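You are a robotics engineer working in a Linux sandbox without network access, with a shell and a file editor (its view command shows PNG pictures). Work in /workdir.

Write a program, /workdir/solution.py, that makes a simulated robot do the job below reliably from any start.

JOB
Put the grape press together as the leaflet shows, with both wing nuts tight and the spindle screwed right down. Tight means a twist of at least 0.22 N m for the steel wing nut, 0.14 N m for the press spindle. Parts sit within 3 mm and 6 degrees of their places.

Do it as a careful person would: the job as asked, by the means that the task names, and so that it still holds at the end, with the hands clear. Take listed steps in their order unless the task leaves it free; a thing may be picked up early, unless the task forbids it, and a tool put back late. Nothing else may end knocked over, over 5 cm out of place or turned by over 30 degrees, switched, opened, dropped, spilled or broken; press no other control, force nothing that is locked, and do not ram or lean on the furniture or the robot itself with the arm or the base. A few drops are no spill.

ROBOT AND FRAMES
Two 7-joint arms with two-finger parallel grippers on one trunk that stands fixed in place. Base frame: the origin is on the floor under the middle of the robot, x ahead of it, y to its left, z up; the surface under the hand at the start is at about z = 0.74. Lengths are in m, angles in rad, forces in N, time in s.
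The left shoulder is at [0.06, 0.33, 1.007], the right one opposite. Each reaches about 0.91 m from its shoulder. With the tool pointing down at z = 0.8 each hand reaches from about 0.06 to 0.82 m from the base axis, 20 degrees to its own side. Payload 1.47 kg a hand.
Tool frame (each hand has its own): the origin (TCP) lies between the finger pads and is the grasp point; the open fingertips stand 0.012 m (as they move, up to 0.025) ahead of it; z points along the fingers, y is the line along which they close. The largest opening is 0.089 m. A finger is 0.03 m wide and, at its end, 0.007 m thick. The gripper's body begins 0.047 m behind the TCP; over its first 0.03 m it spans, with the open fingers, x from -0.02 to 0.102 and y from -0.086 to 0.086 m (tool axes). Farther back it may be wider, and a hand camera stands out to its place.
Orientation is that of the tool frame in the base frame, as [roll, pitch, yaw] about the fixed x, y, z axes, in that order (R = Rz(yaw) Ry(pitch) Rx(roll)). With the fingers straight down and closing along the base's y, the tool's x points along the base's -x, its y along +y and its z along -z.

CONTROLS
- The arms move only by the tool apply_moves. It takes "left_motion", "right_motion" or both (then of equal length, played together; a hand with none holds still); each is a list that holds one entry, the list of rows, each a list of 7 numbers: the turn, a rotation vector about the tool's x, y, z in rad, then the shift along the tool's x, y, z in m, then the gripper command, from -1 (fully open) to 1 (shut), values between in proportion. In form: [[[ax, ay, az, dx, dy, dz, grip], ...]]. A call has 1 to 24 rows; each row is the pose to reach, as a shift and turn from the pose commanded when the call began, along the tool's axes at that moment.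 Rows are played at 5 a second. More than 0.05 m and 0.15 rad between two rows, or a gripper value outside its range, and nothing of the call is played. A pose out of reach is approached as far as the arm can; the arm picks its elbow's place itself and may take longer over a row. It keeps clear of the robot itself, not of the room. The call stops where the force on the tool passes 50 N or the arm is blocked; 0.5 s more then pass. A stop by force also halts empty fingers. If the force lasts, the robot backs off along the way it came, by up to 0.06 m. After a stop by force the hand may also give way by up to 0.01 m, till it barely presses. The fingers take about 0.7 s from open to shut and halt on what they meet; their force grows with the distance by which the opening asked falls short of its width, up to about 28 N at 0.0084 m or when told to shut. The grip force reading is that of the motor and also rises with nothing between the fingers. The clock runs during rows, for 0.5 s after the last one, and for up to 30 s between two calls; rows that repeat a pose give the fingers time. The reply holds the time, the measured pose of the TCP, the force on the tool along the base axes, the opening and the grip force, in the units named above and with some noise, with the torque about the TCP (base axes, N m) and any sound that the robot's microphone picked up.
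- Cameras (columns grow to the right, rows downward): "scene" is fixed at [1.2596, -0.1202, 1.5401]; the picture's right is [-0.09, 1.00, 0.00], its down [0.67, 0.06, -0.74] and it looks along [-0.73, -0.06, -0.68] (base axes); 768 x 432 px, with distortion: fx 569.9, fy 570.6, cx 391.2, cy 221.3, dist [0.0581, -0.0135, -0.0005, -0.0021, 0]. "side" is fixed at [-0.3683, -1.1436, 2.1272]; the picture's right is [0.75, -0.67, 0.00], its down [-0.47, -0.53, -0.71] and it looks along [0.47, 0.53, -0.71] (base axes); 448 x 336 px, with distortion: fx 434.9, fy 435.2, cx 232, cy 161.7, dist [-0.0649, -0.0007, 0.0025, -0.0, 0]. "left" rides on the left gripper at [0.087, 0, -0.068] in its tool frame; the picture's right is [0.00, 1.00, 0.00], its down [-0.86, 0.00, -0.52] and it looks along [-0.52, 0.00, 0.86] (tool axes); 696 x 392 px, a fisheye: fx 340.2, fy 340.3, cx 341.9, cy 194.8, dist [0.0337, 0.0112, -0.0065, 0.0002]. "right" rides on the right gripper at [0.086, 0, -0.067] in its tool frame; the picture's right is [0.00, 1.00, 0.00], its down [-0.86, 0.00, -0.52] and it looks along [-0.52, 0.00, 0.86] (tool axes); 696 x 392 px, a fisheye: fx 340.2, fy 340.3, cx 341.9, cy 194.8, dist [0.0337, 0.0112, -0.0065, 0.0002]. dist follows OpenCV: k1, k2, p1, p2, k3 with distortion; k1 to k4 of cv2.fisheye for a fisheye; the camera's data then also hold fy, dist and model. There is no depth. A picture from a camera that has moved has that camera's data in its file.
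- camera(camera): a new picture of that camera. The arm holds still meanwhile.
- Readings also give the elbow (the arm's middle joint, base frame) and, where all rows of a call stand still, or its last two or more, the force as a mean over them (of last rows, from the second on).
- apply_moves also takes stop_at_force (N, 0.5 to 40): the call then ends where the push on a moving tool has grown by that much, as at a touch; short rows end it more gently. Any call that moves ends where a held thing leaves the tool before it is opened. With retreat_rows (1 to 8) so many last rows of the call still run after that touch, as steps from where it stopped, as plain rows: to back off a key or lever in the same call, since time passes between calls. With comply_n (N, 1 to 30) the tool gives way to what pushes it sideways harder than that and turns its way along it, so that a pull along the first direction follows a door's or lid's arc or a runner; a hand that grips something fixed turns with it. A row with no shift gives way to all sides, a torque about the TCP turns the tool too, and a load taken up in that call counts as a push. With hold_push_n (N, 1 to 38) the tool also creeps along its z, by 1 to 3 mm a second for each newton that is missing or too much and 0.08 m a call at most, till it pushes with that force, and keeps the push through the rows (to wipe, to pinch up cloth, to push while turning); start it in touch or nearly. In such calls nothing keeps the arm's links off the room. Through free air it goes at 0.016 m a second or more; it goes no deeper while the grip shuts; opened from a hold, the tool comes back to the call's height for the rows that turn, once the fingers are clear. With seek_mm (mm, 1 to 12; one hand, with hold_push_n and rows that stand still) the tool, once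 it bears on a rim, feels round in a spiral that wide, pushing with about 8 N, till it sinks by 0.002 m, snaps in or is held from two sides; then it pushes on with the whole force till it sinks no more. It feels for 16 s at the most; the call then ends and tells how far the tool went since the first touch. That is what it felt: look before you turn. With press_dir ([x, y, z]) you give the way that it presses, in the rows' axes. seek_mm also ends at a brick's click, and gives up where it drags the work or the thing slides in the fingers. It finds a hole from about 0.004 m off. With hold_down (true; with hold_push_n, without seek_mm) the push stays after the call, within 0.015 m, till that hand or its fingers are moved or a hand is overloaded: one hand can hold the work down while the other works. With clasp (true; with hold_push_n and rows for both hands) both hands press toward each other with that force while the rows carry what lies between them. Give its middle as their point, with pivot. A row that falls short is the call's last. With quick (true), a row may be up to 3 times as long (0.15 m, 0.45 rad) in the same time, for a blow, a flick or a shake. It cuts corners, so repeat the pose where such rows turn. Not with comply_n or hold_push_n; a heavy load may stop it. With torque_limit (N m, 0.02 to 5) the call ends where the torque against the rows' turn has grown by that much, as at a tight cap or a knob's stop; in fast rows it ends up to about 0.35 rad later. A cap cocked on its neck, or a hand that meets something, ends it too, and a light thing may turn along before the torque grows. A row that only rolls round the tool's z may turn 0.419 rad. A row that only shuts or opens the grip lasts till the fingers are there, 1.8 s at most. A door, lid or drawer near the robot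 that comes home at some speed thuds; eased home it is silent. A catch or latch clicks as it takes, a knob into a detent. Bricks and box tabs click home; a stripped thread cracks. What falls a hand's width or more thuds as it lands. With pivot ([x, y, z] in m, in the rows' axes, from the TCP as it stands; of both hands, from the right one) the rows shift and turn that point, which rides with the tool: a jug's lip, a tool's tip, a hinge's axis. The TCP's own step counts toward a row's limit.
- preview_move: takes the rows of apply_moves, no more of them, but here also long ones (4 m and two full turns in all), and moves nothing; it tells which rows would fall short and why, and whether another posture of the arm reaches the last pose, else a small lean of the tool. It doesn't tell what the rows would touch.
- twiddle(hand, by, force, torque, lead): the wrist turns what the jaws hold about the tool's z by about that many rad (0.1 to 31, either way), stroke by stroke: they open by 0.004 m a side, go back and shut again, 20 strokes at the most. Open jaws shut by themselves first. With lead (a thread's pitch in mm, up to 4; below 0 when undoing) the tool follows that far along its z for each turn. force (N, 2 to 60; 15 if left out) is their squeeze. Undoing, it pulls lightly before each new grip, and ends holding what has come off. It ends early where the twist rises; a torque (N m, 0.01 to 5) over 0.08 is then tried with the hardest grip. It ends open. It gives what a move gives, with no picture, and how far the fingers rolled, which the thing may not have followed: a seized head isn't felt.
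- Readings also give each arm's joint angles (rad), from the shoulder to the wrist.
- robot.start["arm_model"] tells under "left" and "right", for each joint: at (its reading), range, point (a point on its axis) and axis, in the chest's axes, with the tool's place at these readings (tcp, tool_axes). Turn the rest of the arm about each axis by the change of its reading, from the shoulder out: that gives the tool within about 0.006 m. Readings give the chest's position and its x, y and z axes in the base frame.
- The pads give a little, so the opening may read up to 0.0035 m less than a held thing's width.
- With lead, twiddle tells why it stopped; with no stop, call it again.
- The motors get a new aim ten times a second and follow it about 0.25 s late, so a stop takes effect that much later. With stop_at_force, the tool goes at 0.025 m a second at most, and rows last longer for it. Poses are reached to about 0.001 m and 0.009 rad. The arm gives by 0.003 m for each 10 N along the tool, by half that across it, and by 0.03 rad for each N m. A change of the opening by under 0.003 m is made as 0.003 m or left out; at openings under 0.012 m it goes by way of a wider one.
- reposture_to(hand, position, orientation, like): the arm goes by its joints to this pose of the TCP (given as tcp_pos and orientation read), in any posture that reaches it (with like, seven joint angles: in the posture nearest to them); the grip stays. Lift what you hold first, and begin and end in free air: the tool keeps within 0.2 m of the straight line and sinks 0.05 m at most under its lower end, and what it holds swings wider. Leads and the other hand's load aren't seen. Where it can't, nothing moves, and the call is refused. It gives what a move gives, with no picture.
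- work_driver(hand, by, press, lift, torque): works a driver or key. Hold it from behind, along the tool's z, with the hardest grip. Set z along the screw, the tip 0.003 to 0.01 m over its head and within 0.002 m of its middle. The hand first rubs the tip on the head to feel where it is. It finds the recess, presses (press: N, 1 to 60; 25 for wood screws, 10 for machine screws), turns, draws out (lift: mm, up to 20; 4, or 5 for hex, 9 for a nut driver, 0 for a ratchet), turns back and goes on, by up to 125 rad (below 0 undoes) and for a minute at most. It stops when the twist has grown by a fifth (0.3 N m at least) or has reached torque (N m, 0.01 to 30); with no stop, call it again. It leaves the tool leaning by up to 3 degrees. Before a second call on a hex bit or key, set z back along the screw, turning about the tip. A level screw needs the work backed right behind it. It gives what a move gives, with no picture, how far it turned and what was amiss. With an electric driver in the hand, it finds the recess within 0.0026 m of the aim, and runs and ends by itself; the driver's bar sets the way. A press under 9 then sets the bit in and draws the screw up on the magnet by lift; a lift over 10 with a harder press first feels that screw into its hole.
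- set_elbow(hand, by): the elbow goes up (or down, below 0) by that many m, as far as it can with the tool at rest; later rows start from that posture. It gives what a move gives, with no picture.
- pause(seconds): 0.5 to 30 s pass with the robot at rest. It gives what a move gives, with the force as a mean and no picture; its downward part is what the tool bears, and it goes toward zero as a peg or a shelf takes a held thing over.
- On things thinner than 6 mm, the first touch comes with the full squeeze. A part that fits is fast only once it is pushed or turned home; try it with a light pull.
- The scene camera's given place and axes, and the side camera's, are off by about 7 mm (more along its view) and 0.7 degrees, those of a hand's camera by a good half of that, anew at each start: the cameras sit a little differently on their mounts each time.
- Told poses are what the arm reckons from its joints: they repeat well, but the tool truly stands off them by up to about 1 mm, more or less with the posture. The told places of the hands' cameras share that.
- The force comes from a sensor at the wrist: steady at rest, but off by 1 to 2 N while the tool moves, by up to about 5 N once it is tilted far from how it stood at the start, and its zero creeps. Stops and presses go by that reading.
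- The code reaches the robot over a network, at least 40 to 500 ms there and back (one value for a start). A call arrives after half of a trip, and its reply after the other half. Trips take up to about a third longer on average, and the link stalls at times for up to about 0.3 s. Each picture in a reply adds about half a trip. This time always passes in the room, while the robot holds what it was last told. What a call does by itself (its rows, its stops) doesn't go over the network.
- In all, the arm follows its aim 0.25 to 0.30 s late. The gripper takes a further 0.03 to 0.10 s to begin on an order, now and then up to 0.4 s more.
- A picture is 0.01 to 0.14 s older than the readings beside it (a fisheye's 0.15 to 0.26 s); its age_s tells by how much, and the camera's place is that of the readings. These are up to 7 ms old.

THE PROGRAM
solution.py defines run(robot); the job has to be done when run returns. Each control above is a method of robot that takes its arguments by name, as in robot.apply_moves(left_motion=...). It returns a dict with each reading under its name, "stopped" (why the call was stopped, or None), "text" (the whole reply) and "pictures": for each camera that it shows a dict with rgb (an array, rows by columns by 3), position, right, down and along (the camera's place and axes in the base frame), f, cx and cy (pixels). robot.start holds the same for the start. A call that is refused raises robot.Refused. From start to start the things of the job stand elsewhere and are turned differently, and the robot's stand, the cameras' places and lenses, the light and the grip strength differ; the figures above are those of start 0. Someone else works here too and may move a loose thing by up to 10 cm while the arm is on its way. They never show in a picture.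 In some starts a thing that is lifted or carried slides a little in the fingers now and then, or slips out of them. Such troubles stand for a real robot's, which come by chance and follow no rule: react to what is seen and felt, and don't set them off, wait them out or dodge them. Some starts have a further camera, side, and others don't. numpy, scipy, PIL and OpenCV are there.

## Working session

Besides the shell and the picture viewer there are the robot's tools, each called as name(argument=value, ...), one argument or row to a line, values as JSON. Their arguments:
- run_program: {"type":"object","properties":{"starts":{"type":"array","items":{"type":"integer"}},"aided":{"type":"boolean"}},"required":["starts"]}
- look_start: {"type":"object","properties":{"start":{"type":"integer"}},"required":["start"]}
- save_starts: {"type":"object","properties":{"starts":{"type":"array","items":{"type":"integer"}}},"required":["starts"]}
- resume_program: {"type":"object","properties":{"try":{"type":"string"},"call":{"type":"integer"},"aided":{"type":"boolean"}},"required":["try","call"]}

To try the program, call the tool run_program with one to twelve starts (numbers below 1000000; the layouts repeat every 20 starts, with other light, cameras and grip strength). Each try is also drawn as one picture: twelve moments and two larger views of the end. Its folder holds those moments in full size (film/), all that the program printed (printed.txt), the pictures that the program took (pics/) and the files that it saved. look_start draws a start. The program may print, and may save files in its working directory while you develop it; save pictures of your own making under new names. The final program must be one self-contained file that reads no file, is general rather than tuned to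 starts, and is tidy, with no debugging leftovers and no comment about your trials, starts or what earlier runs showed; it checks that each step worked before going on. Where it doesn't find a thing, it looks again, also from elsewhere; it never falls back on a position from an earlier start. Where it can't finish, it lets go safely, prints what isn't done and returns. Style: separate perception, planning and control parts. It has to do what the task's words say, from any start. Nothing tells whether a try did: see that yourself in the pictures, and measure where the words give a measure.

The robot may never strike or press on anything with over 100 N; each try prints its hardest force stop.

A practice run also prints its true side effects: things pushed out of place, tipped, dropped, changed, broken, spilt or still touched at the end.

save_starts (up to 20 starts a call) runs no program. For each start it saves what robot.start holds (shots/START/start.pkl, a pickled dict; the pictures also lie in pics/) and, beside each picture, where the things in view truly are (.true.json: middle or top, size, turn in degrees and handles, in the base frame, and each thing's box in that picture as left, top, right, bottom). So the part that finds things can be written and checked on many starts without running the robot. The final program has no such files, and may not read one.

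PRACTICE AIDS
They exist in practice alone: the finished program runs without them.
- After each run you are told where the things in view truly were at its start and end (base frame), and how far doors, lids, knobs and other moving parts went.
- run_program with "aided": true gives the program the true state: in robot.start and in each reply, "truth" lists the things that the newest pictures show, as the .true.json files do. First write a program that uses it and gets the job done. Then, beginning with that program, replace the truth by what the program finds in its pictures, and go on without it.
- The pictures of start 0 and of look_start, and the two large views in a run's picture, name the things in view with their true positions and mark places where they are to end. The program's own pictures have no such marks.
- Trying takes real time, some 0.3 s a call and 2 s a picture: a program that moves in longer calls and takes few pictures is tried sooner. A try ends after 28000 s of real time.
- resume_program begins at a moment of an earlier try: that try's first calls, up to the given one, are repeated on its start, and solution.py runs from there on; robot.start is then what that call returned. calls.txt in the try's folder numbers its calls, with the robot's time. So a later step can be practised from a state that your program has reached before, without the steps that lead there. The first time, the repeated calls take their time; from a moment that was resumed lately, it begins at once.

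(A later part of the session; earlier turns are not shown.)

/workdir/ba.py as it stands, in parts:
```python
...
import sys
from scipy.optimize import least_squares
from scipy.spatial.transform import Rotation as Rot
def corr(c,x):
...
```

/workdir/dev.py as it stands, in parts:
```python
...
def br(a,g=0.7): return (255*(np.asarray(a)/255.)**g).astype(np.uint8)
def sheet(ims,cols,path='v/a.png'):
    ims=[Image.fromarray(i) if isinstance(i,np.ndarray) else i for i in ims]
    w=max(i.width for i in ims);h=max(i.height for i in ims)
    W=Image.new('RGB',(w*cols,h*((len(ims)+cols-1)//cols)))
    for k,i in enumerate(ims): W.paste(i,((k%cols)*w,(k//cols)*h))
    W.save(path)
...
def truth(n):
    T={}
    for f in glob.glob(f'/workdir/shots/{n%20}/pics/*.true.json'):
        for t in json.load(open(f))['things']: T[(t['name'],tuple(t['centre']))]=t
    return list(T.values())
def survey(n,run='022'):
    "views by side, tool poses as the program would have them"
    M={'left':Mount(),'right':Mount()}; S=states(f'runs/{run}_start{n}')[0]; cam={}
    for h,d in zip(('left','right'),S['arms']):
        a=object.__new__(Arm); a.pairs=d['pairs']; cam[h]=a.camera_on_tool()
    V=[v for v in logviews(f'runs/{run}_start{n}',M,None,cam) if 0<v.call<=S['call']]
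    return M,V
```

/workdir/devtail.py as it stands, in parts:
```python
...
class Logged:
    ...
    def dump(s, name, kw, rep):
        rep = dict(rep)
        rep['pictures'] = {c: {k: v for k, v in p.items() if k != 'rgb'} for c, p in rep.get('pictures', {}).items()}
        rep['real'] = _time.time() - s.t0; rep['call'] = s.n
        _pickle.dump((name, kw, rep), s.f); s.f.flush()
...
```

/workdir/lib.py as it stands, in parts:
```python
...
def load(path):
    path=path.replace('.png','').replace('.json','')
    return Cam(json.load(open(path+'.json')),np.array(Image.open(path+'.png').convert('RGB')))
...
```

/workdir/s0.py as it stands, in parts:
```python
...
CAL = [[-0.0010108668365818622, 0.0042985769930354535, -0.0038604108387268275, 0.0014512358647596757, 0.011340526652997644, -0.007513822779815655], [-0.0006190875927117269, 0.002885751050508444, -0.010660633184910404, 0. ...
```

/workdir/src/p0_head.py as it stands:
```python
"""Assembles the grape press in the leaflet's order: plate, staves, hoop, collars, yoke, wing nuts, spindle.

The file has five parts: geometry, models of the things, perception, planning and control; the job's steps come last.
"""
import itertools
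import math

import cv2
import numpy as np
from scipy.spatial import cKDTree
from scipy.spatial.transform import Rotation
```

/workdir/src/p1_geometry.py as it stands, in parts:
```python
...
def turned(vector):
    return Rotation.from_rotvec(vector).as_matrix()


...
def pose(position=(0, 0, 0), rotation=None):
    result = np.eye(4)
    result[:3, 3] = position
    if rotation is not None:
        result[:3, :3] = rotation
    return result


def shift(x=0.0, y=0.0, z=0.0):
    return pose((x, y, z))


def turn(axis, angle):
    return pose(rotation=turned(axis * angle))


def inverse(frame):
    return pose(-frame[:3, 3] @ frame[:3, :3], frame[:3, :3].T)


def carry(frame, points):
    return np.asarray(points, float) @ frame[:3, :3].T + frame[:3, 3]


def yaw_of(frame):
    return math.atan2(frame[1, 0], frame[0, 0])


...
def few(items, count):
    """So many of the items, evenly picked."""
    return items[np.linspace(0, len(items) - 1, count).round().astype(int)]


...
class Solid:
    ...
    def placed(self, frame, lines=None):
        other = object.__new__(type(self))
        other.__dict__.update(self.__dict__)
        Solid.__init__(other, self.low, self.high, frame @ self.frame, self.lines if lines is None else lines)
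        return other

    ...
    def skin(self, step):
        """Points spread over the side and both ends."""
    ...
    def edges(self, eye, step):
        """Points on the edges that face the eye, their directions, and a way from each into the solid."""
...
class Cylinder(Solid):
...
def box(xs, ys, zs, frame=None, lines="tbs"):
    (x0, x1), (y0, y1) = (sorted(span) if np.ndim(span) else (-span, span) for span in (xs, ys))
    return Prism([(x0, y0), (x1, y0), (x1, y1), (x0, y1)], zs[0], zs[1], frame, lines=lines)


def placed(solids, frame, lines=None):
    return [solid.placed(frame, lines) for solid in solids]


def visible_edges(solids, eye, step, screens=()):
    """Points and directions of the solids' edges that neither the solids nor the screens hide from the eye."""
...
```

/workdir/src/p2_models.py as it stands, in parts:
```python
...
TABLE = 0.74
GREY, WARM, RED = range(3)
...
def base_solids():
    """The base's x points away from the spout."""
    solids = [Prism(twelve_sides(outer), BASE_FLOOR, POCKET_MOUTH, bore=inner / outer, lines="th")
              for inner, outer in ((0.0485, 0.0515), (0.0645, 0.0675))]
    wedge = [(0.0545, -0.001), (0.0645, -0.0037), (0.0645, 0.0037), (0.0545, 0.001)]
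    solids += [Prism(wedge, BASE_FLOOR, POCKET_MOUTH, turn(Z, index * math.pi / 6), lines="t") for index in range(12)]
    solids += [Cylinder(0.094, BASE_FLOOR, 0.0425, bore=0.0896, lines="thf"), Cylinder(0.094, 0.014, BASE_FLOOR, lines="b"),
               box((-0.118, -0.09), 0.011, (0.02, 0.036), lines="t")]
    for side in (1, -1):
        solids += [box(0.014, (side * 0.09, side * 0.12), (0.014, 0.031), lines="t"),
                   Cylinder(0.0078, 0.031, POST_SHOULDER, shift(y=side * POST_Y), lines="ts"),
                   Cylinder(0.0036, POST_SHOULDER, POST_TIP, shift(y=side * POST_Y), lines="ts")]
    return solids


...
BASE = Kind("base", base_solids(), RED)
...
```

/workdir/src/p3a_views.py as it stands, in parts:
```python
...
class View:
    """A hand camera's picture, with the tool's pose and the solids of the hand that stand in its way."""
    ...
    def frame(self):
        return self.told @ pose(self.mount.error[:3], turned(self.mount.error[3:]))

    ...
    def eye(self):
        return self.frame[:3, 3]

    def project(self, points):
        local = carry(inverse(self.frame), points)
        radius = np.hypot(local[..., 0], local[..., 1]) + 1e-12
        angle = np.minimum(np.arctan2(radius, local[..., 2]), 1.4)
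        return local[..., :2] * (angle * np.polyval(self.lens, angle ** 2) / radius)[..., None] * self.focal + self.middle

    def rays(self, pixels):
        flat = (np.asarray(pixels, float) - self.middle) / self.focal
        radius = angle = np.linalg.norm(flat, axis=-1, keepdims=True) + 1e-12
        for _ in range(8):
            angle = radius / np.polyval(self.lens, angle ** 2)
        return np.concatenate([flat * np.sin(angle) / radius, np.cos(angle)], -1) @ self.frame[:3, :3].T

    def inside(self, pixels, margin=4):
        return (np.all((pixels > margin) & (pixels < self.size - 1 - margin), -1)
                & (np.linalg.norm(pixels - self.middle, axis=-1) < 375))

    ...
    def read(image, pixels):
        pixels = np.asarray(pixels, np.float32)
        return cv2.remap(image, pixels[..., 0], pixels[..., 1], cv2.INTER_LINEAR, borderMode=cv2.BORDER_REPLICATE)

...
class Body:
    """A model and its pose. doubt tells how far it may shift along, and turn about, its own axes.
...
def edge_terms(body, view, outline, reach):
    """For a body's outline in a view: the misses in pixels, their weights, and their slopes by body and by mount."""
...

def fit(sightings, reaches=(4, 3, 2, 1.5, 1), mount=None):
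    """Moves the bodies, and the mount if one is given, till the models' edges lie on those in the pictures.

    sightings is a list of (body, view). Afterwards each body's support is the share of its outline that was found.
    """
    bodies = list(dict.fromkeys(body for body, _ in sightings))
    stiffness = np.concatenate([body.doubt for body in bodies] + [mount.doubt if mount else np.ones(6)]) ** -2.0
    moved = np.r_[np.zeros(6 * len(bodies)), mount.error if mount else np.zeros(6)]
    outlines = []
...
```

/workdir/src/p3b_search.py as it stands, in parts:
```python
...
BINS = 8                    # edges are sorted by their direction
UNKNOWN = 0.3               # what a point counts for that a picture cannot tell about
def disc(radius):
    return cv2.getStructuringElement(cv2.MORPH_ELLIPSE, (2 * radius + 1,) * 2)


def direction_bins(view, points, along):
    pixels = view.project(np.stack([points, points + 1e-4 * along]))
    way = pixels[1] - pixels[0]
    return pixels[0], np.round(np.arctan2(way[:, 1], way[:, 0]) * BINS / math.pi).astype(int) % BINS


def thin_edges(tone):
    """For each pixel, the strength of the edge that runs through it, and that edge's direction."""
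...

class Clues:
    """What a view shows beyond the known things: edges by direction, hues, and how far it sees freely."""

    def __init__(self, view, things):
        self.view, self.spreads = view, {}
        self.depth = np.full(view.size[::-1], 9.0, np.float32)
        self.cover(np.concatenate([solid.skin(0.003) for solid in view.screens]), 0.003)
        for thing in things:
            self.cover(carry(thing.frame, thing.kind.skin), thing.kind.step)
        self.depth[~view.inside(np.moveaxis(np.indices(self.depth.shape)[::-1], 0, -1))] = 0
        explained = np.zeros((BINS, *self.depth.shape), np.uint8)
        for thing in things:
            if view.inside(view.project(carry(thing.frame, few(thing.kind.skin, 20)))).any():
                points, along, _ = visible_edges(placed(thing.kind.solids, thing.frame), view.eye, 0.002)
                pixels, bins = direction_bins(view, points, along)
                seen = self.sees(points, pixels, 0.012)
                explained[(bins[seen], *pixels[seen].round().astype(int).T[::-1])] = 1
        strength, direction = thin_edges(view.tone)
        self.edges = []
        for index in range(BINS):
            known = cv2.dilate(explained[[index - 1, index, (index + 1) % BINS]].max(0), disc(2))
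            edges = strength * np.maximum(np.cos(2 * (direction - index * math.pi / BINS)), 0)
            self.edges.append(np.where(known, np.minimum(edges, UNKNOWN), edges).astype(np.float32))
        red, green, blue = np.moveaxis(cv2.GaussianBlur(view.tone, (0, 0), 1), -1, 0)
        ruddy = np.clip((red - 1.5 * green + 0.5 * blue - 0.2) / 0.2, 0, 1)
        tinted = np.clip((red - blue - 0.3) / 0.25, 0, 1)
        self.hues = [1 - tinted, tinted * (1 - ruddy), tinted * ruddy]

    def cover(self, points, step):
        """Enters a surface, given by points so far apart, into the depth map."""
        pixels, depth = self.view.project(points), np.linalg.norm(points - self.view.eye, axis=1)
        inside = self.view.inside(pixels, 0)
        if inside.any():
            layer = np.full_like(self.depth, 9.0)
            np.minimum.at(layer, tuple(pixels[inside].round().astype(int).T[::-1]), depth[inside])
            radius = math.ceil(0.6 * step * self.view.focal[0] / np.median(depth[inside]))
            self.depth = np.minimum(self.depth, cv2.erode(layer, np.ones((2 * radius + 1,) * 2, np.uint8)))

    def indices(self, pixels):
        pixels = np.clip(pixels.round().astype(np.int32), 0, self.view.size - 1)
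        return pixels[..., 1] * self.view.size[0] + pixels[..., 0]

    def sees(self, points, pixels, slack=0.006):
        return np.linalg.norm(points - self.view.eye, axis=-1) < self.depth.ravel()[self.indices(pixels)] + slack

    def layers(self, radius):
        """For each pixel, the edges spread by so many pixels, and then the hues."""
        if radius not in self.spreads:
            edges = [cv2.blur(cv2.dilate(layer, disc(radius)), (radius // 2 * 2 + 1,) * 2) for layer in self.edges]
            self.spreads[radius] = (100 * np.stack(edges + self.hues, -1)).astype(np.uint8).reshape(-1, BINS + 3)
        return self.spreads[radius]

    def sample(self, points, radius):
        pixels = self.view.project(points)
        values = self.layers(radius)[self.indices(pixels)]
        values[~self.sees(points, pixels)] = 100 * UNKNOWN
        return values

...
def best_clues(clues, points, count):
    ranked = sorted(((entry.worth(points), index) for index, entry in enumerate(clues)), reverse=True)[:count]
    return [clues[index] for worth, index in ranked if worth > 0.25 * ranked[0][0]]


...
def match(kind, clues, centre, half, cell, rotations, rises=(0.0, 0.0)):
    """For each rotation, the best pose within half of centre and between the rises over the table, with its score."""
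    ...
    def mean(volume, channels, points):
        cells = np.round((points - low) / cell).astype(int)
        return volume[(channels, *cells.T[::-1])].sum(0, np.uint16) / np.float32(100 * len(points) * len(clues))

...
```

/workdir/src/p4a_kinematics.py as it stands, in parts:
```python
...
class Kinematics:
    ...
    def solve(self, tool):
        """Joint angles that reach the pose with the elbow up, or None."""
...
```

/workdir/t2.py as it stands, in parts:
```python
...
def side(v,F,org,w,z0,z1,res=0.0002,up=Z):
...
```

View /workdir/v/a.png

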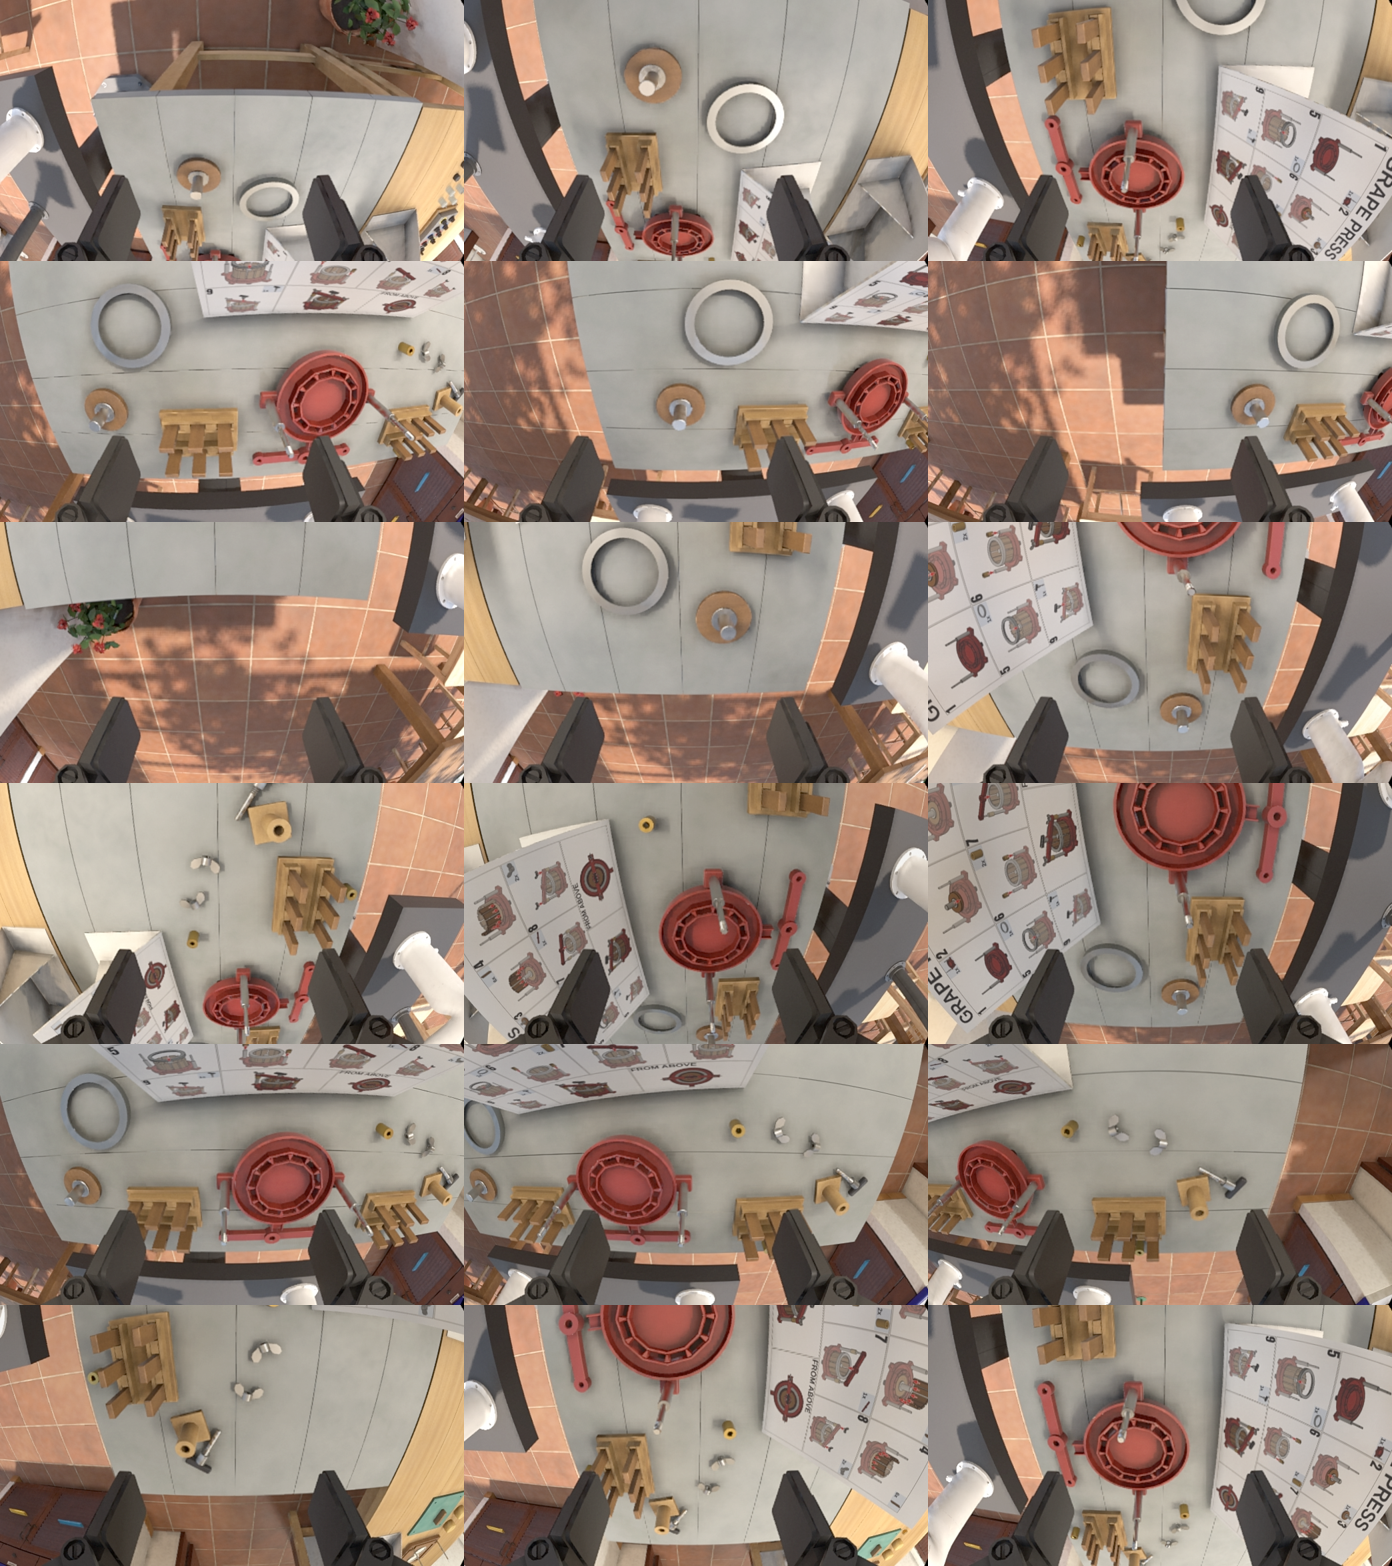

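```bash
cd /workdir; python3 - <<'E'
s=open('src/p3b_search.py').read()
a=s.index('class Clues:'); b=s.index('    def cover(self')
s=s[:a]+'''class Clues:
    """What a view shows beyond the known things: edges by direction, hues, and how far it sees freely."""

    def __init__(self, view, things=()):
        self.view, self.spreads = view, {}
        self.depth = np.full(view.size[::-1], 9.0, np.float32)
        self.cover(np.concatenate([solid.skin(0.003) for solid in view.screens]), 0.003)
        self.depth[~view.inside(np.moveaxis(np.indices(self.depth.shape)[::-1], 0, -1))] = 0
        strength, direction = thin_edges(view.tone)
        self.edges = np.array([100 * strength * np.maximum(np.cos(2 * (direction - index * math.pi / BINS)), 0)
                               for index in range(BINS)], np.uint8)
        red, green, blue = np.moveaxis(cv2.GaussianBlur(view.tone, (0, 0), 1), -1, 0)
        ruddy = np.clip((red - 1.5 * green + 0.5 * blue - 0.2) / 0.2, 0, 1)
        tinted = np.clip((red - blue - 0.3) / 0.25, 0, 1)
        self.hues = (100 * np.array([1 - tinted, tinted * (1 - ruddy), tinted * ruddy])).astype(np.uint8)
        self.explain(things)

    def explain(self, things):
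        """Takes note of what the things hide, and of the edges that are theirs."""
        view = self.view
        things = [thing for thing in things if view.inside(view.project(carry(thing.frame, few(thing.kind.skin, 40)))).any()]
        for thing in things:
            self.cover(carry(thing.frame, thing.kind.skin), thing.kind.step)
        explained = np.zeros_like(self.edges)
        for thing in things:
            points, along, _ = visible_edges(placed(thing.kind.solids, thing.frame), view.eye, 0.002)
            pixels, bins = direction_bins(view, points, along)
            seen = self.sees(points, pixels, 0.012)
            explained[(bins[seen], *pixels[seen].round().astype(int).T[::-1])] = 1
        for index in range(BINS) if things else ():
            known = cv2.dilate(explained[[index - 1, index, (index + 1) % BINS]].max(0), disc(2)) > 0
            self.edges[index][known] = np.minimum(self.edges[index][known], int(100 * UNKNOWN))
            self.spreads = {}

'''+s[b:]
s=s.replace("self.spreads[radius] = (100 * np.stack(edges + self.hues, -1)).astype(np.uint8).reshape(-1, BINS + 3)","self.spreads[radius] = np.stack([*edges, *self.hues], -1).reshape(-1, BINS + 3)")
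open('src/p3b_search.py','w').write(s)
s=open('src/p0_head.py').read()
s=s.replace("from scipy.spatial import cKDTree","from scipy.optimize import least_squares\nfrom scipy.spatial import cKDTree")
open('src/p0_head.py','w').write(s)
E
cat > t14.py <<'E'
from dev import *
def yaws(kind,step,rest=np.eye(4)):
    span=2*math.pi/(len(kind.turns) if rest[2,2]>0.9 else 1)
    return [turned(Z*a)@rest[:3,:3] for a in np.linspace(0,span,math.ceil(span/step),endpoint=False)]
def find_base(C):
    out=[]
    for x in np.arange(0.36,0.85,0.16):
        for y in np.arange(-0.56,0.5,0.16):
            pts=np.array([(x+a,y+b,TABLE+0.02) for a in np.linspace(-.08,.08,9) for b in np.linspace(-.08,.08,9)])
            cs=best_clues(C,pts,4)
            if not cs or np.mean([c.sample(pts,1)[:,BINS+RED].mean() for c in cs])<10: continue
            out+=match(BASE,cs,(x,y),0.08,0.006,yaws(BASE,0.08))
    return max(out,key=lambda e:e[0])[1]
def rough(C,frame):
    marks=few(BASE.skin,12); seen=[]
    for c in C:
        pts=carry(frame,few(BASE.skin,60))
        if c.sees(pts,c.view.project(pts)).mean()<0.7: continue
        sc,f=max(match(BASE,[c],carry(frame,BASE.middle),0.02,0.002,[turned(Z*a)@frame[:3,:3] for a in (-.04,0,.04)],(-0.016,0.016)),key=lambda e:e[0])
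        seen.append((c.view,c.view.project(carry(f,marks)),sc))
    mounts=list(dict.fromkeys(v.mount for v,_,_ in seen))
    def misses(x):
        for m,e in zip(mounts,x[3:].reshape(-1,6)): m.error=e*m.doubt
        f=shift(*x[:2]/100)@frame@turn(Z,x[2]/10)
        return np.concatenate([(v.project(carry(f,marks))-p).ravel()/3 for v,p,_ in seen]+[x[3:]])
    r=least_squares(misses,np.zeros(3+6*len(mounts)),loss='soft_l1',diff_step=None); m=misses(r.x)
    print('  rough',[(v.side[0],round(s,2)) for v,_,s in seen],'rms px %.1f'%(3*m[:-12].std()))
    return shift(*r.x[:2]/100)@frame@turn(Z,r.x[2]/10),[v for v,_,_ in seen]
if __name__=='__main__':
  exec(open('s0.py').read())
  for n in map(int,sys.argv[1:]):
    M,V=survey(n); t=time.time(); C=[Clues(v) for v in V]
    f=find_base(C); f,vs=rough(C,f); print(n,f[:2,3],yaw_of(f),'%.1f s'%(time.time()-t)); 
    for h in M: print('  ',h,1000*M[h].error)
    sp=np.array([(x,y,0.03) for x in np.linspace(-.116,-.1,5) for y in np.linspace(-.009,.009,5)])
    red=[np.mean([c.sample(carry(f@turn(Z,a),sp),1)[:,BINS+RED].mean() for c in C if c.view in vs]) for a in (0,math.pi)]
    if red[1]>red[0]: f=f@turn(Z,math.pi)
    b=Body(BASE.solids,f,(.005,.005,.0001,0,0,.05))
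    for rs in ((4,3,2),(2,1.5,1)):
      for h in M: fit([(b,v) for v in V],rs,M[h])
    print('  spout',np.round(red),b.frame[:3,3],yaw_of(b.frame),b.support,'%.1f s'%(time.time()-t))
    for h in M: print('  ',h,1000*M[h].error)
    if n==0: print(1000*np.array(CAL))
E
python3 t14.py 0 1 2
```

```text
  rough [('l', 0.72), ('l', 0.69), ('l', 0.72), ('l', 0.67), ('r', 0.69), ('r', 0.67), ('r', 0.59), ('r', 0.68), ('r', 0.68), ('r', 0.69), ('r', 0.69)] rms px 0.8
0 [ 0.576  -0.2011] 0.0021030902630951288 5.4 s
   left [ 1.4989 -1.8159  6.6817  2.0842  6.4556 -8.8001]
   right [-1.5785 -2.7651 -0.2982  6.8949 -2.6864 -0.3888]
  spout [97.  0.] [ 0.5752 -0.2005  0.7255] -0.0008797619328594752 0.8028203159723625 9.4 s
   left [-0.6851 -3.5467  8.4723 -0.9604 11.3687 -7.5648]
   right [-0.9195 -4.0725  1.9771  2.5484 -5.3025 -0.4628]
[[ -1.0109   4.2986  -3.8604   1.4512  11.3405  -7.5138]
 [ -0.6191   2.8858 -10.6606   1.1549  -6.6472  -1.7911]]
  rough [('l', 0.56), ('l', 0.56), ('l', 0.62), ('l', 0.63), ('l', 0.67), ('l', 0.62), ('r', 0.64), ('r', 0.62), ('r', 0.71), ('r', 0.67), ('r', 0.7), ('r', 0.7)] rms px 1.0
1 [ 0.6744 -0.0981] 0.0012909486146354138 5.2 s
   left [ 2.3045 -0.3136 16.0583 -3.7225  0.9171 -1.8512]
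   right [-3.0339 -2.0538 11.9036  8.5603  3.5406  3.3723]
  spout [94. 16.] [ 0.6737 -0.098   0.7261] 0.0016437302586374178 0.7310753800843748 9.5 s
   left [ 3.0469 -0.2388 17.2016 -5.0929  1.1862 -7.3217]
   right [-5.9076 -3.9488 12.9004  2.0442  8.7815  6.8952]
  rough [('l', 0.67), ('l', 0.64), ('l', 0.63), ('l', 0.65), ('r', 0.64), ('r', 0.63), ('r', 0.68), ('r', 0.67), ('r', 0.64), ('r', 0.6)] rms px 0.7
2 [ 0.6251 -0.2008] 3.137901859043609 4.7 s
   left [ 0.9818 -2.3926 11.0742  1.5369 -2.0892  0.8324]
   right [-1.7567 -7.6471  6.0727 -4.4087 -0.0983  4.0145]
  spout [ 2. 99.] [ 0.6246 -0.1998  0.7256] 0.0008880205640909657 0.7294910241137083 9.0 s
   left [-0.1869 -3.9674 14.9444 -3.4279  1.0605 -0.8024]
   right [-3.1235 -5.4364  6.2566  1.016   1.5261  2.2184]
```

```bash
cd /workdir; python3 - <<'E'
s=open('src/p2_models.py').read()
s=s.replace('''               box((-0.118, -0.09), 0.011, (0.02, 0.036), lines="t")]''','''               Cylinder(0.08, 0, 0.014, lines=""), box((-0.118, -0.09), 0.011, (0.02, 0.036), lines="t")]''')
open('src/p2_models.py','w').write(s)
E
python3 t14.py 0 1 2 3 4 5 > /tmp/a.txt & python3 t14.py 6 7 8 9 10 11 > /tmp/b.txt; wait; cat /tmp/a.txt /tmp/b.txt | grep -v rough
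```

```text
0 [ 0.5752 -0.2012] -3.137717086364613 5.8 s
   left [ 1.7024  5.2143 -5.7403  1.5038  6.302  -6.4737]
   right [ -1.4522   2.7028 -11.0637   0.5758  -3.8018   0.7975]
  spout [ 0. 96.] [ 0.5752 -0.2005  0.7401] -0.0009164554817867034 0.8110121457489878 10.3 s
   left [ 0.1654  4.2888 -4.9667  0.283   9.4167 -7.6132]
   right [ -0.9258   3.4451 -10.5597   2.4017  -5.2338  -0.5989]
[[ -1.0109   4.2986  -3.8604   1.4512  11.3405  -7.5138]
 [ -0.6191   2.8858 -10.6606   1.1549  -6.6472  -1.7911]]
1 [ 0.6742 -0.0985] -0.002364719182286884 6.2 s
   left [ 4.8378  8.6083  4.292   0.4062 -1.5296 -4.7483]
   right [-2.8775  3.2235  0.8995  2.8546  1.423   6.2446]
  spout [93. 17.] [ 0.6738 -0.0982  0.74  ] 4.576362854122895e-05 0.7659583179789543 10.9 s
   left [ 4.7338  6.936   4.4458 -4.0959 -2.2267 -7.3101]
   right [-5.8715  3.2682  0.9775  2.0876  8.6827  7.5393]
2 [ 0.624  -0.1997] -3.13790773541095 5.9 s
   left [ 2.2767  3.0496  1.679  -1.0673 -3.0622  5.6955]
   right [-2.5974  2.7143 -6.0278  0.1861  0.4527  0.2447]
  spout [ 4. 98.] [ 0.6246 -0.1998  0.7416] -0.0012323932349001005 0.7420838638137089 10.8 s
   left [ 0.8526 -0.2469  2.4442 -8.8045  1.293   6.1444]
   right [-3.1983  2.8026 -7.4982  1.1048  1.7564  2.5224]
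3 [ 0.5249 -0.2007] -0.0047263844862888964 5.0 s
   left [ 4.3969  0.1208  2.2251 -2.6564 -0.7338  1.3814]
   right [ 0.6601  3.6438  2.7456 -0.559   0.9913  2.3245]
  spout [90.  0.] [ 0.5244 -0.2009  0.7395] 0.00032801916435159324 0.7880450241781463 9.5 s
   left [ 5.3563 -0.5934  3.1887 -4.7687 -2.743   2.8376]
   right [ 0.9324  3.5575  3.0034 -0.9715  0.8835  2.1981]
4 [ 0.6254 -0.2009] 3.1392357163642046 5.8 s
   left [ 1.0142 -0.0879  0.7548  0.4203  6.4324 -5.6184]
   right [-3.2855  1.9601  1.2217  1.2627  3.027  -7.739 ]
  spout [ 5. 94.] [ 0.6252 -0.2008  0.7408] -0.0012564907278466767 0.7252037204708206 10.2 s
   left [ 1.0116  0.366  -1.2604  1.7856  4.2202 -1.0636]
   right [-3.9659  3.2749  1.6518  5.2749  6.0197 -9.7454]
5 [ 0.6246 -0.0512] -0.0011781816390842193 5.4 s
   left [-0.4821  0.9443 -1.7215  0.1749 -1.8428  4.5324]
   right [-0.3371 -2.2261  1.0985 -5.892  -1.8658  0.9815]
  spout [99.  5.] [ 0.6243 -0.051   0.7391] -0.0011817205647155278 0.745842862126439 10.0 s
   left [ 1.1772 -0.2323 -0.02   -2.4461 -5.9219  1.1565]
   right [ -0.7475  -3.7716   1.4757 -10.5054  -1.5597   0.5429]
6 [ 0.575  -0.0501] 3.1400108120608534 7.8 s
   left [-1.3178  2.0837 -3.3916 -4.28    0.8336 -3.7515]
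   right [ 2.4295  0.2134  9.31   -0.2248 -5.3463  3.5479]
  spout [ 2. 92.] [ 0.5756 -0.0501  0.7411] -0.0016359183017491431 0.8049645390070922 12.4 s
   left [-1.8448  0.3421 -4.9818 -9.6987  1.7088 -2.4798]
   right [ 0.9495 -1.8833  8.8103 -5.5841 -3.2484  4.2393]
7 [0.6264 0.0013] -0.0022146390277202493 4.8 s
   left [-0.286   3.5252 -8.2871 -5.4279  3.554   6.53  ]
   right [-1.1822 -0.5734 -1.8255 -3.2236  2.6726  3.8671]
  spout [100.   3.] [0.626  0.0014 0.7401] -0.0006194793436230404 0.7515809893307468 9.7 s
   left [ 1.4163  4.6013 -8.3874 -3.1925 -0.5558  4.8612]
   right [-1.3275 -1.2326 -0.6702 -5.2562  2.6127  3.2623]
8 [ 0.4744 -0.1497] 3.137725377107506 4.6 s
   left [-2.7653  0.731  -9.733   3.8305 -2.1132  2.8857]
   right [ 4.2701  2.6783  4.8841 -9.2883  4.1507  0.8726]
  spout [ 0. 75.] [ 0.4744 -0.1501  0.7403] 0.0011839276494838423 0.7440930998001646 9.2 s
   left [-3.5402 -3.8417 -7.9654 -7.305   1.0904  3.8833]
   right [  5.3041   2.1269   5.1553 -10.4515   2.3931   1.1702]
9 [ 0.4741 -0.1004] -3.1121117613416813 5.6 s
   left [ 3.0367  5.6366  0.9139 -1.3968 -1.274   7.9906]
   right [ 1.6679  3.2668  0.7398  1.0175  0.2287 -3.4125]
  spout [ 0. 75.] [ 0.4746 -0.1007  0.741 ] -0.002295646377203342 0.700307318738855 10.4 s
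   left [  2.7687  -0.1043   1.7969 -16.899    1.8855   4.8163]
   right [ 1.9729  1.6419  1.4738 -3.2403 -1.2735 -2.3936]
10 [ 0.574 -0.15 ] -3.1365716035505127 5.3 s
   left [ 4.3813 -1.4727  2.9616 -6.611   3.4026 -2.731 ]
   right [ 2.5103  1.0005  3.8552  0.4008  4.4974 -3.7315]
  spout [ 0. 96.] [ 0.574  -0.1496  0.7407] 0.00020552069350523446 0.7832504600446342 9.9 s
   left [ 4.2673 -1.9044  4.682  -8.2795  3.5129 -2.4305]
   right [ 1.3707  0.2068  4.3276 -2.0993  6.6652 -2.3576]
11 [ 0.6246 -0.2006] 3.1392133731821144 5.0 s
   left [ 3.5752  1.729  -1.9102 -6.0256  7.3898 -6.6537]
   right [ 4.9229  0.5571  9.6984  1.2256  4.0776 -3.1685]
  spout [ 3. 97.] [ 0.625  -0.2006  0.7403] 0.00026173406753089213 0.7692878338278932 9.3 s
   left [ 3.1123  3.5275 -4.7534 -4.901   4.2192 -9.7483]
   right [ 4.3826  1.5204  9.8996  4.1648  3.8641 -3.7353]
```

```bash
cd /workdir; python3 - <<'E'
s=open('src/p3a_views.py').read()
a=s.index('def fit(')
s=s[:a]+'''def fit(sightings, reaches=(4, 3, 2, 1.5, 1), mounts=()):
    """Moves the bodies, and the mounts that are given, till the models' edges lie on those in the pictures.

    sightings is a list of (body, view). Afterwards each body's support is the share of its outline that was found.
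    """
    bodies = list(dict.fromkeys(body for body, _ in sightings))
    slots = {entry: 6 * index + np.arange(6) for index, entry in enumerate([*bodies, *mounts])}
    stiffness = np.concatenate([entry.doubt for entry in slots]) ** -2.0
    moved = np.concatenate([np.zeros(6 * len(bodies))] + [mount.error for mount in mounts])
    outlines = []
    for stage, reach in enumerate(reaches):
        if stage % 2 == 0:
            outlines = [(body, view, body.outline(view)) for body, view in sightings]
            outlines = [entry for entry in outlines if len(entry[2][0])]
        for _ in range(3):
            matrix, vector = np.diag(stiffness), -stiffness * moved
            for body in bodies:
                body.support, body.count = 0.0, 0
            for body, view, outline in outlines:
                misses, weights, slopes, by_mount = edge_terms(body, view, outline, reach)
                body.support += float(np.sum(weights > 0.15))
                body.count += len(weights)
                where = slots[body]
                if view.mount in slots:
                    slopes, where = np.c_[slopes, by_mount], np.r_[where, slots[view.mount]]
                matrix[np.ix_(where, where)] += slopes.T @ (slopes * weights[:, None])
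                vector[where] += slopes.T @ (weights * misses)
            step = np.linalg.solve(matrix, vector)
            moved += step
            for body in bodies:
                body.frame = body.frame @ pose(step[slots[body]][:3], turned(step[slots[body]][3:]))
            for mount in mounts:
                mount.error = moved[slots[mount]]
    for body in bodies:
        body.support /= max(body.count, 1)
'''
open('src/p3a_views.py','w').write(s)
E
cat > t15.py <<'E'
from t14 import *
import pickle
for n in map(int,sys.argv[1:]):
    M,V=survey(n); C=[Clues(v) for v in V]
    f=find_base(C); f,vs=rough(C,f)
    if abs(yaw_of(f))>1: f=f@turn(Z,math.pi)
    b=Body(BASE.solids,f,(.005,.005,0,0,0,.05)); fit([(b,v) for v in V],(3,2,2,1.5,1,1),list(M.values()))
    print(n,b.frame[:3,3],yaw_of(b.frame),b.support,[(1000*m.error).round(1) for m in M.values()])
    pickle.dump((b.frame,{h:m.error for h,m in M.items()}),open(f'v/cal{n}.pkl','wb'))
E
python3 t15.py 0 1 2 3 4 5 > /tmp/a.txt & python3 t15.py 6 7 8 9 10 11 > /tmp/b.txt; wait; cat /tmp/a.txt /tmp/b.txt | grep -v rough
cat >> dev.py <<'E'
def calsurvey(n):
    M,V=survey(n); f,e=pickle.load(open(f'/workdir/v/cal{n}.pkl','rb'))
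    for h in M: M[h].error=e[h]
    return f,M,V
E
python3 - <<'E'
from dev import *
for n in range(20):
    S=np.array([t['centre'][:2] for t in truth(n) if 'stave' in t['name']]); Y=[t['yaw'] for t in truth(n) if 'stave' in t['name']]
    d=np.linalg.norm(S[:,None]-S[None],axis=2); print(n,len(S),sorted(set(Y)),sorted(set(np.round(np.sort(d,1)[:,1],3))),end=' | ')
f,M,V=calsurvey(3)
sheet([br(V[i].rgb) for i in (2,7,8,10,11,17)],2)
E
```

```text
0 [ 0.5752 -0.2005  0.74  ] -0.0008939408142096758 0.8098956226231896 [array([ 0.2,  4.3, -4.9,  0.5,  9.2, -7.7]), array([ -1. ,   3.5, -10.4,   2.8,  -5.1,  -0.6])]
1 [ 0.6737 -0.0981  0.74  ] 0.00040329852686172207 0.7624800360375118 [array([ 4.4,  7.3,  4.7, -3.3, -1.6, -7.1]), array([-5.9,  3.3,  1. ,  2.1,  8.7,  7.2])]
2 [ 0.6246 -0.1999  0.74  ] -0.0013034403908405996 0.7417805688954562 [array([ 0.9, -1. ,  3.7, -8.6,  1.2,  5.9]), array([-3.2,  2.1, -6.2,  1.4,  1.8,  2.6])]
3 [ 0.5244 -0.2009  0.74  ] 0.00039257750709277225 0.7855981133609824 [array([ 5.4, -0.2,  2.7, -4.3, -2.9,  2.8]), array([ 0.9,  4. ,  2.6, -0.5,  0.9,  2.2])]
4 [ 0.6252 -0.2008  0.74  ] -0.0012473470574032352 0.7237730566534915 [array([ 1.1,  0.1, -0.6,  2. ,  3.9, -1. ]), array([-3.9,  3. ,  2.4,  5.7,  6. , -9.7])]
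5 [ 0.6243 -0.051   0.74  ] -0.0011900950599207636 0.743274672455229 [array([ 1.2,  0.2, -0.8, -2.6, -6. ,  1.2]), array([-0.8, -2.9,  0.7, -9.4, -1.4,  0.8])]
6 [ 0.5756 -0.0501  0.74  ] -0.0015624120165871375 0.8015785259465437 [array([-1.8,  0.1, -4. , -8.9,  1.7, -2.8]), array([ 0.9, -2.3,  9.8, -5.1, -3.3,  4.3])]
7 [0.626  0.0014 0.74  ] -0.0008150888530969498 0.7490495771588176 [array([ 1.4,  4.6, -8.3, -3.2, -0.4,  5. ]), array([-1.4, -1.3, -0.6, -5.3,  2.7,  3.3])]
8 [ 0.4744 -0.1501  0.74  ] 0.0014098059046834313 0.7415730337078652 [array([-3.6, -4. , -7.6, -7.4,  1.2,  3.9]), array([  5.3,   2.1,   5.5, -10. ,   2.4,   1.2])]
9 [ 0.4746 -0.1007  0.74  ] -0.002275734324385731 0.6992193421252084 [array([  2.9,  -0.7,   2.6, -17.1,   1.7,   4.9]), array([ 1.9,  1.3,  2.4, -2.7, -1.1, -2.4])]
10 [ 0.5741 -0.1496  0.74  ] 0.00023827068988002456 0.7809661760100219 [array([ 4.3, -2.1,  5.3, -8. ,  3.4, -2.5]), array([ 1.4,  0.1,  5. , -1.3,  6.7, -2.3])]
11 [ 0.625  -0.2006  0.74  ] 0.0002589814085613602 0.7680837040698633 [array([ 3.2,  3.4, -4.5, -4.8,  4. , -9.8]), array([ 4.4,  1.5, 10.2,  4.6,  3.9, -3.7])]
0 12 [-103.0, -86.0] [np.float64(0.047), np.float64(0.048)] | 1 12 [-89.0, -88.0] [np.float64(0.047), np.float64(0.048)] | 2 12 [-90.0, -87.0] [np.float64(0.047), np.float64(0.048)] | 3 12 [-90.0, -89.0] [np.float64(0.048)] | 4 12 [-125.0, -95.0] [np.float64(0.047), np.float64(0.048), np.float64(0.049)] | 5 12 [-90.0, -86.0] [np.float64(0.047), np.float64(0.048)] | 6 12 [-86.0, -78.0] [np.float64(0.048)] | 7 12 [-109.0, -101.0] [np.float64(0.047), np.float64(0.048), np.float64(0.049)] | 8 12 [-94.0, -88.0] [np.float64(0.048)] | 9 12 [-115.0, -86.0] [np.float64(0.047), np.float64(0.048), np.float64(0.049)] | 10 12 [-91.0, -88.0] [np.float64(0.048)] | 11 12 [-99.0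, -85.0] [np.float64(0.047), np.float64(0.048), np.float64(0.049)] | 12 12 [-105.0, -88.0] [np.float64(0.048), np.float64(0.049)] | 13 12 [-109.0, -101.0] [np.float64(0.047), np.float64(0.048), np.float64(0.049)] | 14 12 [-103.0, -78.0] [np.float64(0.047), np.float64(0.048)] | 15 12 [-99.0, -96.0] [np.float64(0.048), np.float64(0.049)] | 16 12 [-86.0, -56.0] [np.float64(0.047), np.float64(0.048)] | 17 12 [-106.0, -91.0] [np.float64(0.048)] | 18 12 [-105.0, -101.0] [np.float64(0.048), np.float64(0.049)] | 19 12 [-94.0, -92.0] [np.float64(0.048)] | 
```

View /workdir/v/a.png

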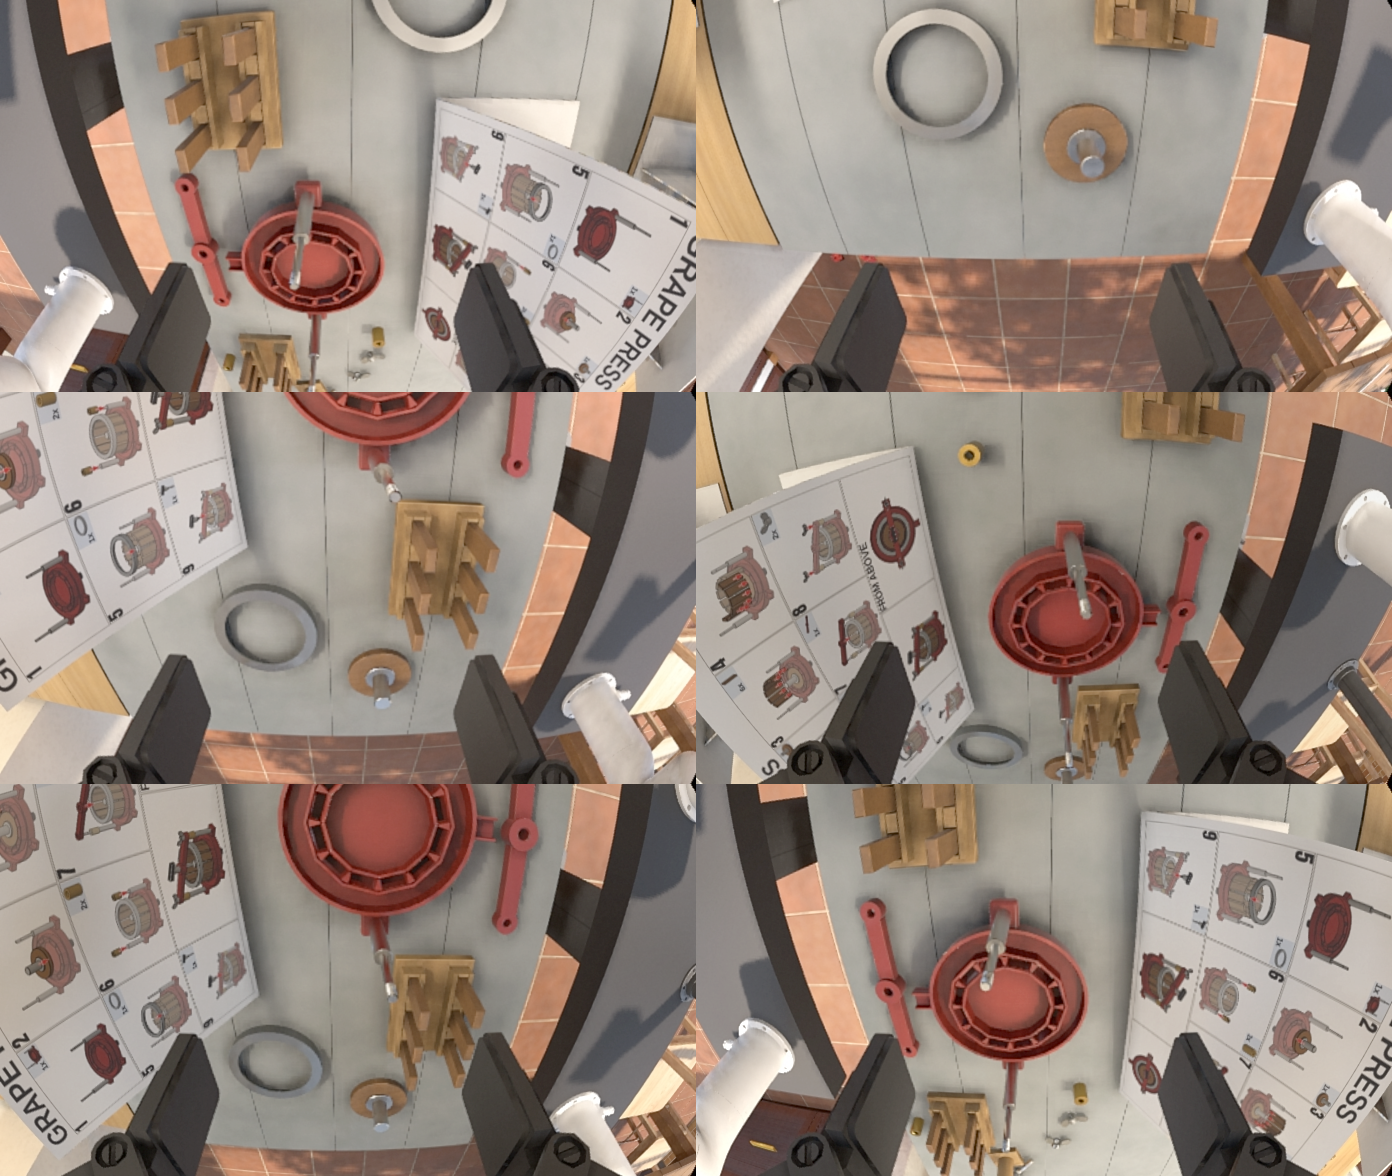

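```bash
cd /workdir; cat > t16.py <<'E'
from dev import *
f,M,V=calsurvey(3)
def tri(obs):
    A=np.zeros((3,3));b=np.zeros(3)
    for i,p in obs:
        d=V[i].rays(np.array(p,float)); P=np.eye(3)-np.outer(d,d); A+=P; b+=P@V[i].eye
    return np.linalg.solve(A,b)
L=tri([(2,(436,97)),(10,(277,315)),(17,(445,27)),(8,(247,155)),(11,(258,213))]); R=tri([(2,(415,340)),(10,(217,55)),(17,(424,299))])
print(L,R,np.linalg.norm(L-R))
def ontable(i,p,z=0.742):
    d=V[i].rays(np.array(p,float)); return V[i].eye+d*(z-V[i].eye[2])/d[2]
mid=(L+R)/2; yaw=math.atan2(*(L-R)[1::-1])-math.pi/2; F=pose((*mid[:2],TABLE),turned(Z*yaw))
print(yaw,[carry(inverse(F),ontable(i,p)) for i,p in ((2,(579,101)),(10,(84,81)),(17,(591,38)))])
def ortho(v,slope,z0):
    u,w=np.meshgrid(np.arange(.24,-.24,-.001),np.arange(.36,-.02,-.001))
    P=carry(F,np.stack([w*math.cos(slope),u,z0+w*math.sin(slope)],-1)); px=v.project(P)
    return View.read(v.rgb,px)*v.inside(px)[...,None]
for s in np.arange(0.85,1.15,0.025):
    I=[ortho(V[i],s,mid[2]-TABLE).astype(float).mean(-1)[150:350,50:200] for i in (8,17)]
    I=[a-cv2.GaussianBlur(a,(0,0),6) for a in I]; print(round(s,3),round(np.corrcoef(I[0].ravel(),I[1].ravel())[0,1],2),end='; ')
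sheet([br(ortho(V[i],float(sys.argv[1]),mid[2]-TABLE).astype(np.uint8)) for i in (2,8,10,11,17,16)],3)
E
python3 t16.py 1.0
```

```text
[0.6686 0.0144 0.7439] [ 0.693  -0.4023  0.7473] 0.41741017967578864
0.05858329416348762 [array([0.1924, 0.207 , 0.002 ]), array([ 0.189 , -0.2123,  0.002 ]), array([0.1894, 0.2089, 0.002 ])]
0.85 0.09; 0.875 0.1; 0.9 0.12; 0.925 0.16; 0.95 0.2; 0.975 0.25; 1.0 0.34; 1.025 0.55; 1.05 0.9; 1.075 0.82; 1.1 0.53; 1.125 0.37; 
```

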